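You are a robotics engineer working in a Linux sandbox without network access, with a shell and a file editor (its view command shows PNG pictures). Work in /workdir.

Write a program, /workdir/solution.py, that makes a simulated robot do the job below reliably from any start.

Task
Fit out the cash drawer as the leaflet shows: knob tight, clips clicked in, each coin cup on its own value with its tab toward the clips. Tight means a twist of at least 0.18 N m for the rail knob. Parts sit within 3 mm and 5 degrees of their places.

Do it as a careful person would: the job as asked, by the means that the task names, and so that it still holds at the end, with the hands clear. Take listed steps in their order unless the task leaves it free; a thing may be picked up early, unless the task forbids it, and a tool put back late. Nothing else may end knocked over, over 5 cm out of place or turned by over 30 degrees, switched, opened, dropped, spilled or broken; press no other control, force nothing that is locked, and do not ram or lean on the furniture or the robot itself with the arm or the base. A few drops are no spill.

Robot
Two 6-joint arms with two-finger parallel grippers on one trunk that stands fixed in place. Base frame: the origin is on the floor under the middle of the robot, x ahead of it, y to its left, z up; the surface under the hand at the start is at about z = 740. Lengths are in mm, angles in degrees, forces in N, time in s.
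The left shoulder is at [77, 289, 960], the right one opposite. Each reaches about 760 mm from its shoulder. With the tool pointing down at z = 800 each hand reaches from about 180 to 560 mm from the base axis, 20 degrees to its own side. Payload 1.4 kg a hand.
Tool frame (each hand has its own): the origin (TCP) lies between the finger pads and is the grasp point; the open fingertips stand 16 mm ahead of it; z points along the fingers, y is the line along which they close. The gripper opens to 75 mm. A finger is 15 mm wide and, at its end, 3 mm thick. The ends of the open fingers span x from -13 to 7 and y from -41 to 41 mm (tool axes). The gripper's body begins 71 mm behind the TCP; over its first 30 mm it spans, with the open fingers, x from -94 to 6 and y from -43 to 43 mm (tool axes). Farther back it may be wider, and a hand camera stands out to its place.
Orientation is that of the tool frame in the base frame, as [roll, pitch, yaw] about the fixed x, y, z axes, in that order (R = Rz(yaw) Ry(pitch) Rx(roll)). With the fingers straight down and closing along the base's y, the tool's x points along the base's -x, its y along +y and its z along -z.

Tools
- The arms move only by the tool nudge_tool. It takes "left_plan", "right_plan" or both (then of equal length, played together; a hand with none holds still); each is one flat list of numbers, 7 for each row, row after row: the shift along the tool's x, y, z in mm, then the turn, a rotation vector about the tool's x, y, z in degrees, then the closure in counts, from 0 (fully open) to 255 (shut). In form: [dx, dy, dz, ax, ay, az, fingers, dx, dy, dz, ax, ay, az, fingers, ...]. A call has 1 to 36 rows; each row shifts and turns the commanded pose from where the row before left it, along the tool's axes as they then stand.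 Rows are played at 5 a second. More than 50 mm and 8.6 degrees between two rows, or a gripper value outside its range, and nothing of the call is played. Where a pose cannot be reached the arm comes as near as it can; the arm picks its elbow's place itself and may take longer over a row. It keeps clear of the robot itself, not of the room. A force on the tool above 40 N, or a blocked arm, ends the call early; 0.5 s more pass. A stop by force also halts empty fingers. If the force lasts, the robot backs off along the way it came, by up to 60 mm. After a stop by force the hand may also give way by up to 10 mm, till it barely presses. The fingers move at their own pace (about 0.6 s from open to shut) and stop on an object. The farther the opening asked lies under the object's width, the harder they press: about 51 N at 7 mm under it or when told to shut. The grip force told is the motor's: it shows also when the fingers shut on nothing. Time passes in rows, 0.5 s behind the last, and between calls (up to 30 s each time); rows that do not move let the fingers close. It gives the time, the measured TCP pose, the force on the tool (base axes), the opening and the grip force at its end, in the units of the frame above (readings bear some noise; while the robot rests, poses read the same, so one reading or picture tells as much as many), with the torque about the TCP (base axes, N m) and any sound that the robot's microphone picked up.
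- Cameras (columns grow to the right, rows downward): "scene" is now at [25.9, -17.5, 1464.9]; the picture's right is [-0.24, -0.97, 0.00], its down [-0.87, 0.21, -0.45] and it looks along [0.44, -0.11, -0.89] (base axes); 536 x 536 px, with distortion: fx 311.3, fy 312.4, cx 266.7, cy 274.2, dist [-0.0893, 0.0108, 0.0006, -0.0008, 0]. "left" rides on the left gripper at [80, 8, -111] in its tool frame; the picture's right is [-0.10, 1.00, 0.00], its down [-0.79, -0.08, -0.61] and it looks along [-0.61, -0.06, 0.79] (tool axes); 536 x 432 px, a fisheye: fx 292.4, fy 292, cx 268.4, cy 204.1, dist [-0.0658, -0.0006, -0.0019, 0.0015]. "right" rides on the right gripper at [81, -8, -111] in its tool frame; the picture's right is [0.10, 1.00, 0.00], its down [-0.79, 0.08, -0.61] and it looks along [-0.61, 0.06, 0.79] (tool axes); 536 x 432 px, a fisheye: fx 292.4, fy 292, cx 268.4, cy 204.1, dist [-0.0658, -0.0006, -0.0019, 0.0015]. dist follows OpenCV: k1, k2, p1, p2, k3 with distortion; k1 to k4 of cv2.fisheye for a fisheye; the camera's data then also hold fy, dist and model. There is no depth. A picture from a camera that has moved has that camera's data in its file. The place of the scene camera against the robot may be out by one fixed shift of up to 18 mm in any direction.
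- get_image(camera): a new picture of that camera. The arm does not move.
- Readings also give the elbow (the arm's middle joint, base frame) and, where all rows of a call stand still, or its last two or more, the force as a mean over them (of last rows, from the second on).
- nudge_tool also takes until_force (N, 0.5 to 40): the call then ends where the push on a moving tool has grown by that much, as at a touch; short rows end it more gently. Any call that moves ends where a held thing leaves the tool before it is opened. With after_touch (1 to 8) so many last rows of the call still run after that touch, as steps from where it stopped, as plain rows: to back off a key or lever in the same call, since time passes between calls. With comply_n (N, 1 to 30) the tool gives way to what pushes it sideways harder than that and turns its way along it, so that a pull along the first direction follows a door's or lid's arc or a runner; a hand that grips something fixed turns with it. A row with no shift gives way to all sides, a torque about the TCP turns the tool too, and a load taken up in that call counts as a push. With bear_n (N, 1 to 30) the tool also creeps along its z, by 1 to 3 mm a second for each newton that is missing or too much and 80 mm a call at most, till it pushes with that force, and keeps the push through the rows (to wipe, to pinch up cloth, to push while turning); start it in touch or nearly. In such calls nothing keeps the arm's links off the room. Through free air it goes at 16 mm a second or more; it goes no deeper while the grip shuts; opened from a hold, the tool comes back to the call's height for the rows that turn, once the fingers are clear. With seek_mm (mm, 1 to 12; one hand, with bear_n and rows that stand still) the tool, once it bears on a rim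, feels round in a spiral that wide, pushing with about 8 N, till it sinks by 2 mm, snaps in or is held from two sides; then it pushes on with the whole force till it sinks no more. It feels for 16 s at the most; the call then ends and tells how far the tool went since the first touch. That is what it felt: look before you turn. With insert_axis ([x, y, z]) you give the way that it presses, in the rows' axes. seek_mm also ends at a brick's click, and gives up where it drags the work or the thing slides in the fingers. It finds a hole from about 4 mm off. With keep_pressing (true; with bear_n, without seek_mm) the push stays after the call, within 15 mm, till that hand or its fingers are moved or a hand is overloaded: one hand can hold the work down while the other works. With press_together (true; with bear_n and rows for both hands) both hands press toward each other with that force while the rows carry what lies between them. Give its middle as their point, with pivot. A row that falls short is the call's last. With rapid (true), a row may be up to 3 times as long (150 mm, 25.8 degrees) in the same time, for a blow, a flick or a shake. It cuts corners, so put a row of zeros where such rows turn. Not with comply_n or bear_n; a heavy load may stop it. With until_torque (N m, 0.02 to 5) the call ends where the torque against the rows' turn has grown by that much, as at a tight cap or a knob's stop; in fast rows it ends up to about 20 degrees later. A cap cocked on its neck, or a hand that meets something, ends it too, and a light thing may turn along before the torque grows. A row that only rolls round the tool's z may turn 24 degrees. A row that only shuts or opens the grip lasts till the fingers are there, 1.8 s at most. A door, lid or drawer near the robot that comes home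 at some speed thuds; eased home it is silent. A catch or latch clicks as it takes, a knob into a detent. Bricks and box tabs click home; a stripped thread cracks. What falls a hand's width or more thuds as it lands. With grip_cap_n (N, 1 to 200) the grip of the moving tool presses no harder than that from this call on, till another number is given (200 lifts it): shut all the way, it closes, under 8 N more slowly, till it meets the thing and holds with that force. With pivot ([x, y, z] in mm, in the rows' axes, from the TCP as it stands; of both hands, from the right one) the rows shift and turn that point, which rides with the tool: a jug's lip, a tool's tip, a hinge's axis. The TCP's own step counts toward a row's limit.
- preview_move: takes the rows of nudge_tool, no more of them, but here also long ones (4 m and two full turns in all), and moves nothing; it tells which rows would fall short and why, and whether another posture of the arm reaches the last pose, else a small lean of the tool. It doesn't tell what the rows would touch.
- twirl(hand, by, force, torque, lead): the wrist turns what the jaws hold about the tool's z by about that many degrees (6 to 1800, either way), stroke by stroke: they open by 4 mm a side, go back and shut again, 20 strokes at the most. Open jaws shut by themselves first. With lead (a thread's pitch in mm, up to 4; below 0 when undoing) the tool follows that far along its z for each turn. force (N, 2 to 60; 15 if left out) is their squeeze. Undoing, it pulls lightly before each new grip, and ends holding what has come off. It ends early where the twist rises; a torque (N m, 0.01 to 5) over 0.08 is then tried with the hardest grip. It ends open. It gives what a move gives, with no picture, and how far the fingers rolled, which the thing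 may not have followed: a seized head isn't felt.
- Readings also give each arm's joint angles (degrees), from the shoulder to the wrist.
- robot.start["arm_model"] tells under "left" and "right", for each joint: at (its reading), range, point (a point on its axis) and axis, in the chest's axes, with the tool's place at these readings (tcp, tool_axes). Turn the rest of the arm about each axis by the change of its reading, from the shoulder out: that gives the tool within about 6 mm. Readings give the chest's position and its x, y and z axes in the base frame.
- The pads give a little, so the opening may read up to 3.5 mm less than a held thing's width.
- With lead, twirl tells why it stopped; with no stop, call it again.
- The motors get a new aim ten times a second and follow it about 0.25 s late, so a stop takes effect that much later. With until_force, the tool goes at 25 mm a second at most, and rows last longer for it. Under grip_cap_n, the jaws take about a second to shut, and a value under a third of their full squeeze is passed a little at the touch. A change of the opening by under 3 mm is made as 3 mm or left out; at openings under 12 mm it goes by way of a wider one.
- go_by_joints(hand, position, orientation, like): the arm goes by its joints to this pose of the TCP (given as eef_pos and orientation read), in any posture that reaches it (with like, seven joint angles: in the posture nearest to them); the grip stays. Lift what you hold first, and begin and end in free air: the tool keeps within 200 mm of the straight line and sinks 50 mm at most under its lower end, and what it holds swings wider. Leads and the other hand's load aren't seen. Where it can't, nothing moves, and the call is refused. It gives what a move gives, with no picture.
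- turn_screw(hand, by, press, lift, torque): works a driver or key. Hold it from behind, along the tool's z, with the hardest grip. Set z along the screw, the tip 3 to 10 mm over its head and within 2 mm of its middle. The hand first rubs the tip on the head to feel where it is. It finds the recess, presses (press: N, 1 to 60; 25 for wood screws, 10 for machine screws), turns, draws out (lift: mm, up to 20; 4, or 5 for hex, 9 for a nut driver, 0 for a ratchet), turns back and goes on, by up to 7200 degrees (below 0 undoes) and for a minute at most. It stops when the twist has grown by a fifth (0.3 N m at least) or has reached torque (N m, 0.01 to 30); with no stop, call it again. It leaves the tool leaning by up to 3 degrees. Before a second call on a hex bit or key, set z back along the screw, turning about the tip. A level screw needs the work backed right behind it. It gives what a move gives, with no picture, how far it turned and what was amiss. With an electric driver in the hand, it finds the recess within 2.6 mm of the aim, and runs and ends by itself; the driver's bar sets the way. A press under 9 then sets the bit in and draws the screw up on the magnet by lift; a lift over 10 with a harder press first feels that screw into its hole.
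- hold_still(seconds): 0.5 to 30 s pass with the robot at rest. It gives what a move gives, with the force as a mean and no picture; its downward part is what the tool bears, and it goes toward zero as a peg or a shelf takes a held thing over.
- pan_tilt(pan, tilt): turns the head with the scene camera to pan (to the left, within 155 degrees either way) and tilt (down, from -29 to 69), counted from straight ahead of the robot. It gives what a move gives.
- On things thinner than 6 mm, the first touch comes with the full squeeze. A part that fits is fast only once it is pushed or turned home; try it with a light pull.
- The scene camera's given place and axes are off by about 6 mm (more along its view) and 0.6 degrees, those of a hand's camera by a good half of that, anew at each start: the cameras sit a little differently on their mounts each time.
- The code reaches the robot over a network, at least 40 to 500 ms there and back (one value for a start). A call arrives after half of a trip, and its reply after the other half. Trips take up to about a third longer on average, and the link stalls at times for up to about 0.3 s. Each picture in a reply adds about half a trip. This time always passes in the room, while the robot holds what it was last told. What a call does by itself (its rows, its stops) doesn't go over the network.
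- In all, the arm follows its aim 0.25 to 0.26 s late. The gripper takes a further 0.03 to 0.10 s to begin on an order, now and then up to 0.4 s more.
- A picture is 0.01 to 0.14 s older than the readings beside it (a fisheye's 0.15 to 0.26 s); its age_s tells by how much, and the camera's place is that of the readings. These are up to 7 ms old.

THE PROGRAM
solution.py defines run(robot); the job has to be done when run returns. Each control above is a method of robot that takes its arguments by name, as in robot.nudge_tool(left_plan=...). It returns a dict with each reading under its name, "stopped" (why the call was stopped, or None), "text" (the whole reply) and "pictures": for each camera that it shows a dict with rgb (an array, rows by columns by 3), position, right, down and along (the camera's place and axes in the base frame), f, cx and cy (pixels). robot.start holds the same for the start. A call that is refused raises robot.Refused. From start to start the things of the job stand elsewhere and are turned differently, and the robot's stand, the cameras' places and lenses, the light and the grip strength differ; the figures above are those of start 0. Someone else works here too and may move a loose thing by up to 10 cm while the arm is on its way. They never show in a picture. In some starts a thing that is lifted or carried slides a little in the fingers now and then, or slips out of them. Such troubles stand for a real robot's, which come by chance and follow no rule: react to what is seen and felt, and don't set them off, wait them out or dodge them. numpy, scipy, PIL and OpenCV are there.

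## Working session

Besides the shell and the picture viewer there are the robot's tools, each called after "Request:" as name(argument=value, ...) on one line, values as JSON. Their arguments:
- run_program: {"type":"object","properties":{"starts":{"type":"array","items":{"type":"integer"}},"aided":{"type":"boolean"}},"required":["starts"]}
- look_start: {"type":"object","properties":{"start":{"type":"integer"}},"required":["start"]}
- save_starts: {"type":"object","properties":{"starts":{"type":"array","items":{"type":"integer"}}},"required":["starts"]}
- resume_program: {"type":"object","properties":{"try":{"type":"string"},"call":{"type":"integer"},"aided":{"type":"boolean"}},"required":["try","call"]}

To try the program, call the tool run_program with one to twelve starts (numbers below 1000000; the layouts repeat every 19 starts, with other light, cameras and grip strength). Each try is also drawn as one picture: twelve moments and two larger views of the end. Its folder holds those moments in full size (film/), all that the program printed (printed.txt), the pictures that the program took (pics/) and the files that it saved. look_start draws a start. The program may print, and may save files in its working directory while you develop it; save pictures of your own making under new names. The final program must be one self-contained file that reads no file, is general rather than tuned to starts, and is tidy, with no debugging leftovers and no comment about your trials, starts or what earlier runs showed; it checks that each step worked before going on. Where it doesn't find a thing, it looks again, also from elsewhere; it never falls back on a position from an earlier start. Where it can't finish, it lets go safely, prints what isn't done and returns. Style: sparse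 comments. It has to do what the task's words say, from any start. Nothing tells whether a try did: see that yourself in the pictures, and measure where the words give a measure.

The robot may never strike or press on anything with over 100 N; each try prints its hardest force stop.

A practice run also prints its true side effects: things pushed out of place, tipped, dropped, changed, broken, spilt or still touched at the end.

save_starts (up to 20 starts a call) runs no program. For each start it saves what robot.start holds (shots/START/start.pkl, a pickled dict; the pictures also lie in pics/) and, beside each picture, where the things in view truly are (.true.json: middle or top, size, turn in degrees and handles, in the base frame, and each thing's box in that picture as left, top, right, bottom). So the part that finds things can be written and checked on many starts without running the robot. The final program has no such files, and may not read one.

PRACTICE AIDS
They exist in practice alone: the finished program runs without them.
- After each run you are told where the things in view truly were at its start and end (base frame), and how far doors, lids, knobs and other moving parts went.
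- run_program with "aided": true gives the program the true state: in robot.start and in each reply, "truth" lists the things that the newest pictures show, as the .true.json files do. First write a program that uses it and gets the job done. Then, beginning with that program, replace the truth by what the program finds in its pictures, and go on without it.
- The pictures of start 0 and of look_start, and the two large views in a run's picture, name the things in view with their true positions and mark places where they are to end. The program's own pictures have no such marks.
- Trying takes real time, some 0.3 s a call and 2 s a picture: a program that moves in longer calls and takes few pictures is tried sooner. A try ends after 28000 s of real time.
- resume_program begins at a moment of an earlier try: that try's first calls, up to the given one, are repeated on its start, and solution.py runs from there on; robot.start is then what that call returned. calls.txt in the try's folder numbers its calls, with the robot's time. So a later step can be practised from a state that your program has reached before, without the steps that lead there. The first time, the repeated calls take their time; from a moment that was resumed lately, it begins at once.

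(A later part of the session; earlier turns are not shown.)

```bash
cd /workdir; cat dev/a1.py dev/c1.py
```

```text
class Trouble(Exception):
    """A step did not work out."""


def lowest(bodies):
    return min(apply(T, model.corners)[:, 2].min() for model, T in bodies)


def in_axes(R, root):
    return np.kron(np.eye(2), R) @ root


class Arm:
    """One arm with its camera. Poses named W are the hand's true ones, in the station's frame."""

    def __init__(self, cell, name):
        self.cell, self.name, self.side = cell, name, 1 if name == "left" else -1
        self.read(cell.robot.start)
        self.mount = self.stated_mount = inv(self.reading) @ View(cell.robot.start["pictures"][name]).T
        self.mount_root = in_axes(self.mount[:3, :3], spread((3, 3, 7), 0.4))
        self.rest = inverse(self.side, pose((300, 520 * self.side, 930), hand_down(30 * self.side)))
        self.aim, self.trim, self.closure, self.gain = self.reading, np.zeros(6), 0.0, np.ones(3)
        self.posture = self.held = self.grip = self.width = None

    def read(self, reply):
        R = Rotation.from_euler("xyz", reply[self.name + "_orientation"], degrees=True).as_matrix()
        self.reading = pose(reply[self.name + "_eef_pos"], R)
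        self.q, self.gap = inverse(self.side, self.reading), reply[self.name + "_finger_gap"]
        self.force, self.torque = np.array(reply[self.name + "_force"]), np.array(reply[self.name + "_torque"])

    @property
    def W(self):
        return self.posture.true(self.q)

    def bodies(self, W, gap=None):
        held = [(self.held.part.model, W @ self.grip)] if self.held else []
        return hand_at(W, self.gap if gap is None else gap) + held

    def order(self, W):
        """The pose to command for the hand to be at W."""
        for share in (1, 0.5, 0):
            q = self.posture.joints(twist(share * self.trim, W[:3, 3]) @ W)
            if slack(q) > 0:
                return forward(self.side, q)
        raise Trouble("out of reach")

    def deck_room(self, W, gap):
        """How far the robot reckons the hand to be from its own deck, up to 28 mm. It won't go much nearer than 20."""
        q = self.posture.joints(W)
        near = slack(q) > 0 and apply(self.posture.from_base, W[:3, 3])[0] < 380
        return clearance(hand_at(forward(self.side, q), gap), [(DECK, HERE)], 28) if near else 28

    def play(self, poses, gaps=None, pace=45.0, swing=8.4, **options):
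        """Plays commanded poses, each with an opening or None. Tells why the arm stopped early, if it did."""
        rows, last = [], self.aim
        for T, gap in zip(poses, gaps or [None] * len(poses)):
            if gap is not None:
                self.closure = float(np.clip(255 - gap * 255 / 75, 0, 255))
            far, turn = gap_between(last, T)
            count = max(1, math.ceil(far / pace), math.ceil(turn / swing))
            rows += [(blend(last, T, (i + 1) / count), self.closure) for i in range(count)]
            last = T
        for first in range(0, len(rows), 36):
            plan, last = [], self.aim
            for T, closure in rows[first:first + 36]:
                step, last = inv(last) @ T, T
                plan += [*map(float, step[:3, 3]), *map(float, rotvec(step[:3, :3])), closure]
            reply = self.cell.call("nudge_tool", **{self.name + "_plan": plan}, **options)
            self.aim = self.reading if reply["stopped"] else last
            if reply["stopped"]:
                log("STOP", self.name, reply["stopped"])  #D
                return reply["stopped"]

    def glide(self, W, gap=None, pace=25.0, **options):
        return self.play([self.order(W)], [gap], pace, **options)

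    def miss(self, W):
        here = self.W
        return np.r_[W[:3, 3] - here[:3, 3], rotvec(W[:3, :3] @ here[:3, :3].T)]

    def correct(self, W, gain=1.0):
        """Lets later commands make up for what the hand now lacks of W."""
        self.trim = np.clip(self.trim + self.miss(W) * np.repeat((gain, 0.7), 3), *np.outer((-1, 1), np.repeat((7, 2), 3)))

    def above(self, W, way, far):
        """The pose that far from W along the way, drawn toward the shoulder if it is out of reach."""
        inward = unit((apply(self.posture.base, self.posture.foot) - W[:3, 3]) * (1, 1, 0))
        poses = (shifted(W, way * far + inward * far * pull) for pull in (0, 0.1, 0.2, 0.35, 0.6, 1, -0.3, -0.6))
        return next((U for U in poses if slack(self.posture.joints(U)) > 1), W)

    def raised(self, W, height):
        up = max(0.0, height - lowest(self.bodies(W)))
        return [self.above(W, Z, min(up, 30)), self.above(W, Z, up)]

    def arc(self, A, B):
        """Hand poses from A to B with the joints turning evenly."""
        first, last = self.posture.joints(A), self.posture.joints(B)
        count = max(1, math.ceil(np.abs(last - first).max() / 7.5))
        while True:
            path = [self.posture.true(first + (last - first) * i / count) for i in range(count + 1)]
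            if all(far < 44 and turn < 8.2 for far, turn in map(gap_between, path, path[1:])):
                return path[1:]
            count += 1

    def routes(self, A, B):
        """Ways from A to B as rise, passage and descent, plain ones first."""
        far, turn = gap_between(A, B)
        if far < 130 and turn < 35:
            yield [], [blend(A, B, t) for t in np.linspace(0, 1, int(far / 20 + turn / 6) + 2)[1:]], []
        for height in (92, 140, 200):
            rise, descent = self.raised(A, height), self.raised(B, height)[::-1]
            yield rise, self.arc(rise[-1], descent[0]), descent[1:] + [B]
            middle = (self.posture.joints(rise[-1]) + self.posture.joints(descent[0])) / 2
            middle[1:5] = 20, 85, 60, 0
            middle = self.posture.true(middle)
            yield rise, self.arc(rise[-1], middle) + self.arc(middle, descent[0]), descent[1:] + [B]

    def travel(self, W, gap=None):
        """Goes to W by a way that is clear of all that is known."""
        self.trim, start = np.zeros(6), self.W
        if slack(self.posture.joints(W)) < 0.5:
            raise Trouble("out of reach")
        if slack(self.q) < 0.5:
            start = self.posture.true(np.clip(np.nan_to_num(self.q, nan=30), LOW + (1, 1, 23, 1, 1, 1), HIGH - 1))
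        others, wide = self.cell.obstacles(self), max(self.gap, gap or 0)

        def free(U):
            return clearance(self.bodies(U, wide), others, 14)

        for rise, passage, descent in self.routes(start, W):
            need = min(12, free(rise[-1] if rise else start) - 1, free(passage[-1]) - 1)
            if all(slack(self.posture.joints(U)) > 0.3 for U in rise + passage + descent) and all(
                    free(U) >= max(need, 3 if rise else 1) for U in passage):
                path = rise + (passage if rise else passage[-1:]) + descent
                path = [U for U, before in zip(path, [start] + path) if max(gap_between(U, before)) > 0.3] or [W]
                stopped = self.play([self.order(U) for U in path], [None] * min(len(rise), len(path) - 1) + [gap] * len(path))
                self.check_hold()
                if not stopped and np.linalg.norm(self.miss(W)[:3]) > 14:
                    self.aim = self.reading
                    stopped = self.glide(W)
                if stopped or np.linalg.norm(self.miss(W)[:3]) > 14:
                    raise Trouble(stopped or "the arm fell short")
                return
        raise Trouble("no free way")

    @property
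    def parked(self):
        return np.abs(self.q - self.rest).max() < 5

    def park(self):
        if not self.parked:
            self.travel(self.posture.true(self.rest))

    def close(self, thing, hold):
        """Grips the thing, which the pads then centre and square."""
        self.play([self.aim], [0])
        log("closed", self.gap, hold.width)  #D
        if not max(0.5, hold.width - (14 if hold.rough else 4.5)) < self.gap < hold.width + 3:
            self.play([self.aim], [max(hold.gap, self.gap + 6)])
            raise Trouble("the fingers missed it")
        pads = inv(self.W) @ thing.T @ hold.G
        turn = np.degrees(np.cross(pads[:3, 1], Y)) * (not hold.rough)
        square = twist(np.r_[0, -apply(pads, 12 * Z)[1], 0, turn], apply(pads, 12 * Z))
        self.held, self.grip, self.width = thing, square @ pads @ inv(hold.G), self.gap

    def check_hold(self):
        if self.held and self.gap < max(0.45, 0.4 * self.width - 1):
            self.held.T, self.held.sure, self.held = self.W @ self.grip, False, None
            raise Trouble("it slipped out")

    def withdraw(self, way, far=42):
        W, self.trim = self.W, np.zeros(6)
        self.play([self.order(self.above(W, way, far * share)) for share in (0.5, 1)], None, 15)

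    def picture(self):
        time.sleep(0.25)
        view = View(self.cell.call("get_image", camera=self.name)["pictures"][self.name])
        self.reading = view.T @ inv(self.stated_mount)
        self.q = inverse(self.side, self.reading)
        return view

    def calibrate(self):
        """Finds how the camera sits on the hand from the fingers in a picture."""
        view = self.picture()
        view.T = self.mount
        fit = Fit([(view, [(BOARD, inv(self.W))])], [(make_hand(round(self.gap, 1)), HERE)], self.mount[:3, 3], self.mount_root, spacing=3)
        log("mount", self.name, self.mount_root @ fit.z, fit.support, fit.seen)  #D
        if fit.support > 0.35:
            z, information = fit.tempered(40)
            self.mount = inv(twist(self.mount_root @ z, self.mount[:3, 3])) @ self.mount
            self.mount_root = self.mount_root @ np.linalg.cholesky(np.linalg.inv(information))
        return fit.support > 0.35

    def look(self, marks=None):
        """A picture, with the camera placed by the marks in it: by default the board and the drawer."""
        view, cell = self.picture(), self.cell
        marks = cell.fixed[:2] if marks is None else marks
        for again in (False, True) if marks else ():
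            W = self.posture.foresee(self.q)
            view.T = W @ self.mount
            others = [body for body in cell.seen(None, self) if all(body[0] is not model for model, _ in marks)]
            vague = np.linalg.norm(self.posture.root[:3]) > 6
            fit = Fit([(view, others)], marks, W[:3, 3], self.posture.root, starts=6 if vague else 3)
            view.placed = fit.seen > (120 if vague else 20) and fit.support > (0.42 if vague else 0.3)
            log("look", self.name, W[:3, 3], "fix", self.posture.root @ fit.z, "sup %.2f" % fit.support, fit.seen, view.placed)  #D
            if view.placed:
                z, information = fit.tempered(30)
                self.posture.learn(-z, information)
            if view.placed or again or fit.seen < 150:
                break
            self.posture.doubt(5, 0.7)
        view.T = self.W @ self.mount
        if self.held:
            self.held.T = self.W @ self.grip
        self.gain = balance(view, cell.seen(None, self), self.gain)
        return view


SURE = 0.55
USUAL = {"divider": (-85, 255, 0), "rail": (0, 400, 0), "knob": (-60, 345, 0), "clip": (180, 200, 0), "cup": (0, -330, 0)}
SWEEP = np.array([(x, y, 0) for x in (-110, 175) for y in (-470, -280, -90, 90, 280, 470)], float)


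class Cell:
    """The robot and what it knows of the station."""

    def __init__(self, robot):
        self.robot, self.arms, self.clicks = robot, [], 0
        self.arms = [Arm(self, "left"), Arm(self, "right")]
        self.fixed, self.trunk, self.scene, self.scene_gain = [(BOARD, HERE), (DRAWER, HERE)], None, None, np.ones(3)
        self.dividers = [Thing(DIVIDER, "divider") for _ in range(3)]
        self.rail, self.knob = Thing(RAIL, "rail"), Thing(KNOB, "knob")
        self.clips = [Thing(CLIP, "clip") for _ in range(4)]
        self.cups = {paint: Thing(part, paint + " cup") for paint, part in CUPS.items()}
        self.things = self.dividers + [self.rail, self.knob] + self.clips + list(self.cups.values())

    def call(self, name, **arguments):
        try:
            reply = getattr(self.robot, name)(**arguments)
        except self.robot.Refused as refusal:
            raise Trouble(refusal) from None
        self.clicks += any("heard" in line and ("snap" in line or "click" in line) for line in reply["text"].splitlines())
        for arm in self.arms if "left_eef_pos" in reply else ():
            arm.read(reply)
        return reply

    def other(self, arm):
        return self.arms[arm is self.arms[0]]

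    def holder(self, thing):
        return next((arm for arm in self.arms if arm.held is thing), None)

    def lying(self, but=None):
        return [t for t in self.things if t is not but and t.T is not None and not self.holder(t)]

    def standing(self, but=None):
        """All but the hands and what they hold."""
        return self.fixed + [self.trunk] + [t.body for t in self.lying(but)]

    def obstacles(self, arm):
        other = self.other(arm)
        return self.standing() + other.bodies(other.W)

    def seen(self, but, arm=None):
        """What a camera can expect to see."""
        bodies = self.fixed + [(DECK, self.trunk[1])] + [t.body for t in self.lying(but) if t.sure]
        for each in self.arms if arm else ():
            if each is arm or not each.parked:
                bodies.append((make_hand(round(each.gap)), each.W))
            if each.held not in (None, but):
                bodies.append((each.held.part.model, each.W @ each.grip))
        return bodies

    def free_sockets(self, but=None):
        return [T for T in SOCKETS if all(gap_between(T, t.T)[0] > 15 for t in self.lying(but) if t.part is CLIP)]

    def relief(self, but=None):
        return Relief([(BOARD, HERE), (DRAWER, HERE)] + [t.body for t in self.lying(but) if t.done])

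    def begin(self):
        for arm in self.arms:
            count = math.ceil(np.abs(arm.rest - arm.q).max() / 5) + 1
            arm.play([forward(arm.side, arm.q + (arm.rest - arm.q) * (i + 1) / count) for i in range(count)])
        for pan, tilt in ((0, 60), (-12, 54), (12, 66)):
            self.call("pan_tilt", pan=pan, tilt=tilt)
            view = View(self.call("get_image", camera="scene")["pictures"]["scene"])
            fit = find_station(view, 754)
            log("station", fit.T[:3, 3], fit.support)  #D
            if fit.support > 0.3:
                break
        else:
            raise Trouble("the drawer is not in sight")
        station = pose((*fit.T[:2, 3], 754), rz(heading(fit.T[:3, 0])))
        self.trunk, self.scene_pose = (TRUNK, inv(station)), inv(fit.T)
        for arm in self.arms:
            arm.posture = Posture(arm.side, station)
        self.overview(view)
        leaflet = find_leaflet(self.scene, self.fixed)
        self.fixed.append((LEAFLET, pose((210, 0, TABLE)) if leaflet is None else leaflet))
        for arm in self.arms:
            self.warm_up(arm)
            if arm.side > 0:
                self.check_stock(arm)
        for cup in self.cups.values():
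            self.glimpse(cup)
        for thing in self.things[::-1]:
            self.find(thing, True)

    def overview(self, view=None):
        if view is None:
            for arm in self.arms:
                arm.park()
            view = View(self.call("get_image", camera="scene")["pictures"]["scene"])
        view.T = self.scene_pose @ view.T
        fit = Fit([(view, [t.body for t in self.lying() if t.sure])], self.fixed[:2], np.zeros(3), spread((4, 4, 1), (0.2, 0.2, 1)))
        view.T = inv(fit.move) @ view.T
        self.scene, self.scene_gain = view, balance(view, self.seen(None), self.scene_gain)

    def viewpoint(self, target, arms, past, side, ranges, thing):
        """An arm and a pose from which its camera has a near and open view of the target, unlike the past ones."""
        found = []
        for arm in arms or self.arms:
            other = self.other(arm)
            ahead, busy = heading(target - apply(arm.posture.base, arm.posture.foot)), other.held is not None
            poses = [pose(target - R @ (28, 0, far), R) for far in ((130, 170, 220) if busy else ranges)
                     for yaw in range(-120, 121, 30) for pitch in (-15, 0, 12, 25, 38) for roll in (0, 20, -20, 35, -35)
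                     for R in [hand_down(ahead + yaw, pitch, roll)]]
            poses = np.array([shifted(W, Z * max(0, 100 - W[2, 3])) for W in poses])
            eyes = (poses @ arm.mount)[:, :3, 3]
            far = np.linalg.norm(eyes - target, axis=1)
            costs = strain(arm, poses) + far / 70 + (5 if busy else 3) * (1 - (eyes - target) @ side / far)
            costs += sum(2 * np.exp(-np.linalg.norm(eyes - eye, axis=1) / 70) for eye in past) + 1.0 * (not other.parked)
            around = target + np.array([(0, 0, 0), (14, 0, 0), (-14, 0, 0), (0, 14, 0), (0, -14, 0)])
            if thing:
                around = np.vstack([around] + [apply(thing.T, hull.mean(0)) for hull in thing.part.hulls[:2]] * 2)
            for k in np.argsort(costs)[:120 if busy else 70]:
                hand = arm.bodies(poses[k], 75)
                if np.isfinite(costs[k]) and clearance(hand, self.standing(), 20) >= 20 and (
                        not busy or clearance(hand, other.bodies(other.W), 50) >= 50):
                    depths = np.linalg.norm(around - eyes[k], axis=1)
                    bodies = self.seen(thing, arm if busy else None) + [(make_hand(75), poses[k])]
                    hidden = cast(bodies, eyes[k], (around - eyes[k]) / depths[:, None])[0] < depths - (20 if thing else 45)
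                    found.append((costs[k] + 3 * hidden.mean(), arm, poses[k]))
        if not found:
            raise Trouble("no place to look from")
        return min(found, key=lambda f: f[0])[1:]

    def look_at(self, target, arms=None, past=(), marks=None, side=Z, ranges=(85, 115, 160), thing=None):
        arm, W = self.viewpoint(np.array(target, float), arms, past, side, ranges, thing)
        if not self.other(arm).held:
            self.other(arm).park()
        arm.travel(W, 75)
        return arm, arm.look(marks)

    def warm_up(self, arm):
        """Learns where the camera sits on the hand and where the hand truly is."""
        self.other(arm).park()
        arm.travel(pose((-95, 330 * arm.side, 135), hand_down(35 * arm.side, -8)), 75)
        good = 0
        for gap in (75, 30, 55, 15):
            if good < 2:
                arm.play([arm.aim], [gap])
                good += arm.calibrate()
        past = []
        for target in ((-60, 150, 20), (40, 230, 20), (0, 100, 20), (-60, 260, 0)):
            if len(past) < 1 or np.linalg.norm(arm.posture.root[:3]) > 6 and not view.placed:
                view = self.look_at(np.multiply(target, (1, arm.side, 1)), [arm], past)[1]
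                past.append(view.T[:3, 3])
        if not view.placed:
            raise Trouble("the %s hand's camera can't make out the drawer" % arm.name)

    def check_stock(self, arm):
        """Looks for the parts that come in holders."""
        stock = [(part.model, T) for part, homes in HOMES.items() for T in homes]
        for target in ((-70, 290, 15), (90, 290, 25)):
            view = self.look_at(target, [arm], (), self.fixed[:2] + stock)[1]
            for part, homes in HOMES.items():
                for home in homes:
                    self.check_home(view, arm, part, home)
        for thing in [self.knob] + self.clips:
            if not thing.sure and not self.spot(view, arm, thing) and thing.part is CLIP:
                break

    def check_home(self, view, arm, part, home):
        alike = [t for t in self.things if t.part is part]
        if all(t.sure for t in alike) or any(t.sure and difference(part, t.T, home)[0] < 10 for t in alike):
            return
        others = self.seen(None, arm) + [(p.model, T) for p, homes in HOMES.items() for T in homes if T is not home]
        sighting = Sighting(view, part, home, others, spread((1.5, 1, 0.5), (0.7, 0.7, 1)))
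        log("home", part.kind, home[:3, 3], sighting)  #D
        if sighting.score > SURE:
            thing = next(t for t in alike if not t.sure)
            thing.T, thing.sure = sighting.T, True

    def spot(self, view, arm, thing, doubt=0):
        """Updates a thing from a hand's picture and tells whether it was seen. The more doubt, the more poses are tried."""
        def stayed(sighting):
            return thing.sure and max(difference(part, sighting.T, thing.T)) < 6

        part, others, relief = thing.part, self.seen(thing, arm), self.relief(thing)
        found = []
        if thing.T is not None:
            found = [grounded(view, track(view, part, thing.T, others), others, relief)]
            log("track", thing.name, found[0])  #D
            if found[0].share < 0.6 and not doubt:
                return False
            if stayed(found[0]) and found[0].fit.seen > 150:
                found[0].score = max(found[0].score, found[0].fit.support + 0.08)
        if not (found and thing.sure) or found[0].score < (0.8 if doubt else 0.65):
            twins = [t.T for t in self.lying(thing) if t.part is part]
            new = detect(view, part, others, relief, None if thing.T is None else thing.centre, 160, doubt > 1)
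            found += [s for s in new if all(difference(part, s.T, T)[0] > 12 for T in twins)][:1]
            log("detect", thing.name, *found)  #D
        best = max(found, key=lambda s: s.rank + 0.07 * stayed(s) - 0.3 * max(0, 0.6 - s.share), default=None)
        if best and best.score > SURE - 0.12 * stayed(best):
            thing.T, thing.sure = best.T, best.fit.seen > 35 or stayed(best)
            return thing.sure
        if not best or best.score < 0.35:
            thing.sure = False
        return False

    def review(self, view, arm, thing, doubt=1):
        """Updates the thing and the loose things around it. Tells whether the thing was seen."""
        seen = self.spot(view, arm, thing, doubt)
        for other in self.lying(thing):
            if not other.done and view.inside(view.project(other.centre), 30):
                if np.linalg.norm(other.centre - thing.centre) < (115 if other.sure else 170):
                    self.spot(view, arm, other)
        return seen

    def glimpse(self, thing):
        """Takes the rough place of a thing from the scene camera's last picture."""
        others = self.fixed + [(DECK, self.trunk[1])] + [t.body for t in self.lying(thing)]
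        found = detect(self.scene, thing.part, others, self.relief(thing))[:1]
        log("glimpse", thing.name, *found)  #D
        thing.T = found[0].T if found and found[0].score > 0.3 else None

    def approach(self, thing):
        """Looks at where the thing is believed to be, from a second side if need be."""
        past = []
        while thing.T is not None and len(past) < 2:
            try:
                arm, view = self.look_at(thing.centre, None, past, thing=thing)
            except Trouble:
                break
            past.append(view.T[:3, 3])
            if self.review(view, arm, thing, len(past)):
                return True
        return False

    def find(self, thing, fresh=False):
        """Tells whether the thing's pose is known, after a search with all cameras if need be."""
        last = np.array(USUAL[thing.part.kind]) if thing.T is None else thing.centre
        if thing.sure or self.approach(thing):
            return True
        if not fresh:
            self.overview()
        self.glimpse(thing)
        if self.approach(thing):
            return True
        for target in sorted(SWEEP, key=lambda p: np.linalg.norm(p - last)):
            try:
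                arm, view = self.look_at(target, ranges=(150, 190))
            except Trouble:
                continue
            for found in detect(view, thing.part, self.seen(thing, arm), self.relief(thing))[:2]:
                log("sweep", thing.name, found)  #D
                thing.T, thing.sure = found.T, found.score > 0.7 and found.fit.seen > 100
                if thing.sure or found.score > 0.4 and self.approach(thing):
                    return True
        thing.T = None
        return False
```

```bash
cd /workdir; cat dev/s1.py dev/s2.py
```

```text
def aligned(part, T, like):
    """Of the poses in which the part looks the same, the one nearest to like."""
    if part.kind == "knob":
        x = like[:3, 0] @ T[:3, :3]
        return T @ pose(R=rz(heading(x)))
    twins = [T]
    if part.turns == 180:
        flips = (rz(180), rx(180), ry(180))
        twins += [T @ pose(part.model.middle - R @ part.model.middle, R) for R in flips]
    return min(twins, key=lambda U: gap_between(U, like)[1])


def reach(arm, W, way, backs):
    """Goes in to W by steps, each of which makes up for what the last one lacked."""
    for back in backs:
        U = shifted(W, way * back)
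        for _ in range(3):
            stopped, miss = arm.glide(U), arm.miss(U)
            log("approach", back, miss, arm.force)  #D
            lag = -miss[:3] @ way
            if stopped or lag > 10 or lag > 2.5 and arm.force[2] > 8:
                raise Trouble("the fingers met something")
            if np.abs(miss[:3] @ W[:3, :3] * (1, 0.6, 1)).max() < (1.5 if not back else 0):
                break
            arm.correct(U, 0.9 if back else 0.7)
            if back and np.abs(miss[:3]).max() < 3.5:
                break


def take(cell, thing, hold):
    """Closes the fingers on the thing, unless a last look shows that the hold no longer suits."""
    arm = hold.arm
    cell.other(arm).park()
    above = arm.above(hold.W, hold.way, 42)
    arm.travel(above, hold.gap)
    arm.correct(above, 0.6)
    view = arm.look()
    hidden = appearance(view, thing.part, thing.T, cell.seen(thing, arm))[2] < 0.3
    seen, thing.sure = hidden or cell.review(view, arm, thing), False
    if not seen:
        raise Trouble("it is not in sight")
    thing.T = aligned(thing.part, thing.T, hold.T)
    W = thing.T @ hold.G
    if hold.rough:
        W = shifted(hold.W, apply(W, 12 * Z) - apply(hold.W, 12 * Z))
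    far, turn = gap_between(W, hold.W)[0], gap_between(thing.T, hold.T)[1]
    log("take", far, turn, clearance(hand_at(W, hold.gap), cell.standing(thing), 2))  #D
    if far > 8 or turn > 8 or slack(arm.posture.joints(W)) < 1 or clearance(hand_at(W, hold.gap), cell.standing(thing), 2) < -0.5:
        thing.sure = True
        return False
    try:
        reach(arm, W, hold.way, (13, 0))
        arm.close(thing, hold)
    except Trouble:
        arm.withdraw(hold.way)
        raise
    thing.sure = True
    return True


def hand_over(cell, leg):
    """One hand holds the thing up, and the other, led by its camera, takes it."""
    giver, taker, hold = leg.take.arm, leg.put.arm, leg.put
    thing = giver.held
    taker.park()
    giver.travel(leg.meeting @ leg.take.G)
    T = giver.W @ giver.grip
    taker.travel(leg.meeting @ hold.G @ pose((0, 0, -50)), min(75, hold.width + 18))
    try:
        for back, size in ((22, 2.2), (0, 1)):
            view = taker.look()
            giver.check_hold()
            others = cell.seen(thing, taker)
            found = Sighting(view, thing.part, T, others, spread(2 * size, 2.2 * size))
            found = track(view, thing.part, found.T, others)
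            log("passed", found, "change", (inv(T) @ found.T)[:3, 3], rotvec((inv(T) @ found.T)[:3, :3]))  #D
            if found.score < 0.5:
                raise Trouble("the other hand can't make it out")
            thing.T = T = aligned(thing.part, found.T, T)
            giver.grip, W = inv(giver.W) @ T, T @ hold.G
            if clearance(hand_at(W, taker.gap), hand_at(giver.W, giver.gap), 3) < 2:
                raise Trouble("it has turned in the fingers")
            reach(taker, W, -W[:3, 2], (back,) if back else (11, 0))
        taker.close(thing, hold)
    except Trouble:
        taker.withdraw(-taker.W[:3, 2], 50)
        raise
    giver.held = None
    giver.play([giver.aim], [min(75, giver.width + 14)])
    giver.withdraw(-giver.W[:3, 2], 50)
    giver.park()


def inspect(cell, arm, view):
    """Makes sure that the thing is still held, and finds out if it has slid in the fingers."""
    thing, W = arm.held, arm.W
    arm.check_hold()
    others, T, pads = cell.seen(thing, arm), W @ arm.grip, apply(W, (0, 0, 8))
    root = in_axes(W[:3, :3], spread((0.5, 0.4, 0.5), (0.9, 0.5, 0.4)))
    tight = Sighting(view, thing.part, T, others, root, pads)
    score, best = max(0.4, tight.score + 0.06), twist(root @ tight.fit.tempered(15)[0], pads) @ T if tight.score > 0.4 else T
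    log("held", tight, "change", (inv(T) @ best)[:3, 3], rotvec((inv(T) @ best)[:3, :3]))  #D
    trials = [(0, 1.5)] + [(turn, 5) for turn in (0, 15, -15, 30, -30, 50, -50)]
    for k, (turn, askew) in enumerate(trials if thing.part is not DIVIDER else ()):
        if k and score > 0.62:
            break
        root = in_axes(W[:3, :3], spread((3, 0.6, 3), (askew, 5, askew)))
        wide = Sighting(view, thing.part, twist(np.r_[0, 0, 0, W[:3, 1] * turn], pads) @ T, others, root, pads)
        if wide.score > score + 0.03 * bool(k):
            score, best = wide.score, wide.T
            log("SLID", wide, "change", (inv(T) @ best)[:3, 3], rotvec((inv(T) @ best)[:3, :3]))  #D
    thing.T = aligned(thing.part, best, T)
    arm.grip = inv(W) @ thing.T


def inspect_from_side(cell, arm):
    """The other hand's camera sees what the own one, which looks along the pads, can't."""
    thing, W, other = arm.held, arm.W, cell.other(arm)
    thing.T = T = W @ arm.grip
    side = unit(W[:3, 1] * np.sign(W[1, 1] * other.side) + 0.6 * Z)
    try:
        view = cell.look_at(thing.centre, [other], (), cell.fixed[1:2], side, thing=thing)[1]
    except Trouble:
        return
    arm.check_hold()
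    for size in (1, 2.5):
        root = in_axes(W[:3, :3], spread((3 * size, 0.5, 3 * size), (0.4, 4 * size, 0.4)))
        sighting = Sighting(view, thing.part, T, cell.seen(thing, other), root, apply(W, (0, 0, 8)))
        log("side", sighting, "change", (inv(T) @ sighting.T)[:3, 3], rotvec((inv(T) @ sighting.T)[:3, :3]))  #D
        if sighting.score > SURE:
            found = aligned(thing.part, sighting.T, T)
            thing.T = found if max(gap_between(found, T)) > 3 else blend(T, found, 0.5)
            arm.grip = inv(W) @ thing.T
            return


BEND = 0.22
SHIFT_X, SHIFT_Y, SHIFT_Z, ROLL, PITCH, YAW = np.eye(6)


class Guide:
    """Leads a held thing down to its goal. place is the shift and turn by which it is to be off the goal,
    point is the point of the thing, counted from the goal's origin, whose height is meant."""

    def __init__(self, cell, arm, goal):
        self.cell, self.arm, self.goal, self.place, self.point = cell, arm, goal, np.zeros(6), np.zeros(3)

    def at(self, h):
        h -= (rot(self.place[3:]) @ self.point)[2]
        return twist(self.place + h * SHIFT_Z, self.goal[:3, 3]) @ self.goal @ inv(self.arm.grip)

    def offset(self, beyond=0):
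        point = self.goal[:3, 3] + self.point + beyond
        return apply(self.arm.W @ self.arm.grip @ inv(self.goal), point) - point

    @property
    def load(self):
        """The upward force on the hand, beyond what friction in the joints feigns."""
        return max(0.0, self.arm.force[2] - 2.5)

    def go(self, *heights, pace=10.0):
        """Gives the height reached. A loaded arm bends more than its joints tell."""
        stopped = self.arm.play([self.arm.order(self.at(h)) for h in heights], None, pace)
        log("go %.1f" % heights[-1], self.place[[0, 1, 4, 5]], "is", self.offset(), "F", self.arm.force, "M", self.arm.torque * 10, "gap", self.arm.gap)  #D
        self.arm.check_hold()
        if stopped:
            raise Trouble(stopped)
        return self.offset()[2] + BEND * self.load

    def hover(self, h):
        """Comes to rest at this height, led by the cameras."""
        arm = self.arm
        arm.travel(arm.above(self.at(h), Z, 14))
        for rise in (7, 0):
            inspect(self.cell, arm, arm.look(self.cell.fixed[1:2]))
            if rise and arm.held.part is DIVIDER:
                inspect_from_side(self.cell, arm)
            self.go(h + rise)
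            arm.correct(self.at(h + rise), 0.9 if rise else 0.6)

    def has_slid(self):
        before = self.offset()
        inspect(self.cell, self.arm, self.arm.look([]))
        return np.linalg.norm(self.offset() - before) > 1.2

    def peck(self, rim, along_x=SHIFT_X, along_y=SHIFT_Y, play=0.6, tries=30, sunk=2.8, lift=4.0, depth=6.0, broad=False, beyond=0):
        """Lowers the point on the rim of its hole, each time where the hole most likely is, till it sinks.

        along_x and along_y are the changes of place that move the point by a millimetre that way, or None.
        Of a broad thing, the torque tells which side has met the rim."""
        arm, free = self.arm, np.array([along_x is not None, along_y is not None])
        moves = np.array([way for way in (along_x, along_y) if way is not None])
        spots = np.stack(np.meshgrid(*[np.arange(-4.5, 4.6, 0.25)] * len(moves)), -1).reshape(-1, len(moves))
        sight = (arm.W @ arm.mount)[:2, 2][free]
        prior = (1 + ((spots ** 2).sum(1) - 0.5 * (spots @ sight) ** 2) / 2.2) ** -2.0
        odds, aim = prior, np.zeros(len(moves))
        for count in range(1, tries + 1):
            h = self.go(rim + lift, rim + lift, rim - 1, rim - depth)
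            if h > rim - sunk and self.load < 1.5:
                arm.trim[2] = max(-8, arm.trim[2] - 2)
                h = self.go(rim - depth - 1)
            if h < rim - sunk:
                return
            if h > rim + 4 and self.load < 1:
                raise Trouble("the arm can't get down there")
            landed = self.offset(beyond)[:2][free]
            odds = odds * (1 - 0.9 * np.exp(-((spots - landed) ** 2).sum(1) / (2 * play ** 2)))
            if broad and self.load > 1.5:
                touch = arm.W[1, 3] - self.goal[1, 3] + 1000 * arm.torque[0] / arm.force[2]
                odds = odds * (1 - 0.55 * np.tanh(touch / 25) * np.tanh(2 * (spots[:, -1] - landed[-1])))
            arm.trim[2] += min(2, max(0, self.load - 2.2 * depth) / 3)
            if count % 8 == 0:
                self.go(rim + lift)
                odds = prior if self.has_slid() else odds
            target = spots[odds.argmax()]
            self.place = self.place + (target - aim + 0.6 * np.clip(aim - landed, -3, 3)) @ moves
            aim = target
        raise Trouble("it does not go in")


def enter_socket(guide):
    guide.hover(12.5)
    guide.peck(8.3 + RAIL_TOP - guide.goal[2, 3])


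def set_down(guide):
    if guide.goal[2, 3] > RAIL_TOP:
        enter_socket(guide)
    else:
        guide.hover(14)
        guide.go(4, -2.5)


def let_go(arm, gap, way):
    thing = arm.held
    thing.T, arm.held = arm.W @ arm.grip, None
    arm.play([arm.aim], [gap])
    arm.withdraw(way)


def put_away(cell, arm):
    """Lowers what the hand holds, as it hangs, onto the nearest free place or else onto what is below, and lets go."""
    thing, W, others = arm.held, arm.W, cell.obstacles(arm)
    low, centre = lowest(arm.bodies(W)), apply(W @ arm.grip, thing.part.model.middle) * (1, 1, 0)
    free = (U for place in sorted(PLACES, key=lambda p: np.linalg.norm(p - centre)) for U in [shifted(W, place - centre - Z * low)]
            if apply(arm.posture.from_base, place)[0] > 290 and slack(arm.posture.joints(U)) > 2
            and arm.deck_room(U, 40) > 25 and clearance(arm.bodies(shifted(U, Z * 6)), others, 5) >= 5)
    try:
        U = next(free, None)
        if U is None:
            U = next(U for down in range(0, 400, 3) for U in [shifted(W, -Z * down)] if clearance(arm.bodies(U), others, 2) < 2)
        arm.travel(arm.above(U, Z, 15))
        arm.glide(U, None, 8)
    finally:
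        if arm.held:
            let_go(arm, min(75, arm.gap + 14), Z)
        thing.sure = False


def seat_divider(guide):
    """Dips the rear end and slides it into its slot up to the ledge, then feels for the front slot and levels out."""
    guide.place, guide.point = -6.5 * SHIFT_X + 2.5 * PITCH, 62 * X
    guide.hover(43)
    guide.peck(38.7, None, SHIFT_Y, 0.7, 12)
    guide.place[:2] += (3.5, 0) - guide.offset()[:2]
    for step in (0, 2.5, -5, 7.5, -10, 5):
        guide.place[1] += step
        guide.go(32, pace=1.5)
        if guide.offset()[0] > -1.7:
            break
    if guide.offset()[0] < -3:
        raise Trouble("it does not find the rear slot")
    guide.place[1] = guide.offset()[1]
    guide.point = -62 * X
    guide.peck(32.6, None, 0.5 * SHIFT_Y - math.degrees(1 / 124) * YAW, 0.7, 12, lift=3, depth=5)
    guide.place[4], guide.point = 0, np.zeros(3)
    guide.place[0] -= 2
    for h in (19, 8, -3):
        if guide.go(h) > h + 6 and guide.go(h + 9, h - 3) > h + 6:
            raise Trouble("it sticks in the slots")


def seat_rail(guide):
    """Threads the rail on the stud, then turns it till it drops on the pegs."""
    guide.hover(24)
    guide.peck(19.8)
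    guide.peck(8.5, -math.degrees(1 / 141) * YAW, None, 1.0, 12, beyond=141 * Y)
    guide.go(-2)


def press(cell, arm, W):
    """Presses down from W, ever harder, and tells whether that brought a click. It ends with a light load."""
    clicks, start, down = cell.clicks, arm.W[2, 3], 3.0
    while down < 42:
        before = arm.force[2]
        stopped = arm.glide(shifted(W, -Z * down), None, 5)
        log("press", down, "F", arm.force, "sunk", start - arm.W[2, 3], "gap", arm.gap)  #D
        if stopped or cell.clicks > clicks or arm.force[2] > 32 or start - arm.W[2, 3] - BEND * arm.force[2] > 9:
            break
        down += 2.5 if arm.force[2] - before > 8 or np.linalg.norm(arm.force) > 22 else 4.5
    arm.play([blend(arm.aim, arm.reading, 0.85)] * 2, None, 8)
    return cell.clicks > clicks


def seat_clip(guide):
    """Puts the peg in its socket and presses till it clicks."""
    clicks = guide.cell.clicks
    enter_socket(guide)
    if guide.cell.clicks == clicks:
        press(guide.cell, guide.arm, guide.at(-2))
    guide.arm.held.fast = guide.cell.clicks > clicks


def press_clip(cell, clip):
    """Presses a clip that has not clicked home with the shut fingertips."""
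    top, others = apply(clip.T, (0, 0, 17.4)), cell.standing(clip)
    turns = np.array([hand_down(yaw, tilt) for yaw in range(-90, 91, 15) for tilt in range(0, 53, 6)])
    poses = np.array([pose(top - R @ (np.clip(-25 * R[2, 0], -6, 5), 0, 16), R) for R in turns])
    costs = np.array([strain(arm, poses, 30) for arm in cell.arms])
    for a, k in zip(*np.unravel_index(np.argsort(costs, axis=None), costs.shape)):
        if np.isfinite(costs[a, k]) and clearance(hand_at(poses[k], 0), others, 4) >= 4:
            arm, W = cell.arms[a], poses[k]
            cell.other(arm).park()
            arm.travel(arm.above(W, Z, 30), 0)
            arm.look()
            try:
                reach(arm, shifted(W, Z * 5), Z, (10, 0))
                clip.fast = press(cell, arm, W)
            finally:
                arm.withdraw(Z)
            return


def seat_cup(guide):
    """Keeps off the walls till it is between them, then slides down along them and feels for the gap between the ribs."""
    x, y = guide.goal[:2, 3]
    wall, side = (1 if x > -78 else -1) * SHIFT_X, np.sign(y) * (abs(y) > 75) * SHIFT_Y
    guide.place = off = -2 * wall - 0.7 * side
    guide.hover(46)
    for h, share in ((36, 1), (27, x > -78), (19, 0)):
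        guide.place = off * share
        reached = guide.go(h)
        if reached > h + 2.5 and guide.load > 3:
            guide.peck(reached, play=1.5, tries=8, depth=5)
        else:
            guide.arm.correct(guide.at(h), 0.7)
    guide.place = 4 * wall + 2 * side
    try:
        guide.peck(8.2, None, SHIFT_Y, 0.7, 10, sunk=2.5, depth=4.5, broad=True)
    except Trouble:
        guide.place = np.zeros(6)
        guide.peck(8.2, play=0.7, tries=20, sunk=2.5, depth=4.5, broad=True)
    guide.place[:2] -= 0.5 * (guide.place[:2] - guide.offset()[:2])
    guide.go(-1.5)


def best_stroke(cell, arms):
    """The arm, and the hand's poses along the longest clockwise stroke that it can give the knob on its stud."""
    found, others = [], cell.standing(cell.knob)
    turns = np.array([pose((RAIL_X, 0, RAIL_TOP), rz(-a)) for a in np.arange(0, 560, 8)])
    for arm in arms:
        for tilt in np.arange(-30, 53, 7.5):
            R = hand_down(0, tilt)
            W = turns @ pose((0, 0, 19.5) - 10 * R[:, 2], R)
            q = np.array([arm.posture.joints(shifted(W, Z * up)) for up in (-8, 14)])
            fine = (slack(q).min(0) > 3) & (np.abs(np.diff(q[0], axis=0, prepend=q[0, :1])).max(1) < 25)
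            run = 0
            for k, good in enumerate(fine):
                run = min(run + 1, 20) if good else 0
                if run > 3:
                    span = slice(k + 1 - run, k + 1)
                    found.append((tilt ** 2 / 400 - run - 0.05 * slack(q[:, span]).min(), arm, W[span]))
    for _, arm, W in sorted(found, key=lambda f: f[0])[:150]:
        if all(clearance(hand_at(U, 38), others, 3) >= 3 for U in W[::-2]):
            return arm, W
    raise Trouble("no hand can turn it")


def seat_knob(guide):
    guide.hover(14)
    guide.peck(10.7, play=1.0, sunk=2.0)


def knob_height(cell, arm):
    """How far the knob stands above the rail."""
    knob = cell.knob
    T = pose((RAIL_X, 0, knob.T[2, 3]))
    sighting = Sighting(arm.look(cell.fixed[1:2]), KNOB, T, cell.seen(knob, arm), spread((0.5, 0.5, 2.5), 0.5))
    log("knob", sighting)  #D
    if sighting.score < SURE:
        knob.sure = False
        raise Trouble("it is not on the stud")
    knob.T = pose(sighting.T[:3, 3])
    return knob.T[2, 3] - RAIL_TOP


def tighten(cell):
    """Turns the knob stroke by stroke till it is down on the rail and resists with about twice the twist asked."""
    arm, stroke = best_stroke(cell, cell.arms)
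    cell.other(arm).park()
    arm.travel(arm.above(shifted(stroke[0], Z * 6), Z, 35), 40)
    h, drag, checked = knob_height(cell, arm), [0.08], []
    arm.play([arm.order(shifted(stroke[0], Z * up)) for up in (h + 15, h)], None, 15)
    for count in range(1, 90):
        path = [shifted(W, Z * (h - 0.5)) for W in stroke]
        arm.play([arm.aim], [0])
        stopped, most = arm.play([arm.order(W) for W in path[1:]], until_torque=0.45), 0.0
        at = int(np.argmin([gap_between(W, arm.W)[1] for W in path]))
        if stopped and "torque" not in stopped:
            raise Trouble(stopped)
        if not stopped:
            drag.append(arm.torque[2])
            h = max(0.5, h - 8 * at / 360)
        while stopped and at + 1 < len(path) and most < 0.36:
            at += 1
            arm.glide(path[at])
            most = max(most, arm.torque[2] - np.median(drag))
        log("stroke", count, at, "h %.1f most %.2f" % (h, most), arm.torque[2], arm.gap)  #D
        arm.play([arm.aim] + [arm.order(W) for W in path[at::-2] + path[:1] * 2], [40] * 30, 45, 17, rapid=True)
        if stopped or count % 4 == 0:
            h = knob_height(cell, arm)
            checked.append(h)
            if h < 2.8 and most > (0.36 if len(checked) < 14 else 0.24):
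                arm.glide(arm.above(arm.W, Z, 35))
                return
            if h > 2.8 and len(checked) > 3 and h > checked[-4] - 0.5:
                break
    arm.glide(arm.above(arm.W, Z, 35))
    raise Trouble("it does not run down its thread")
```

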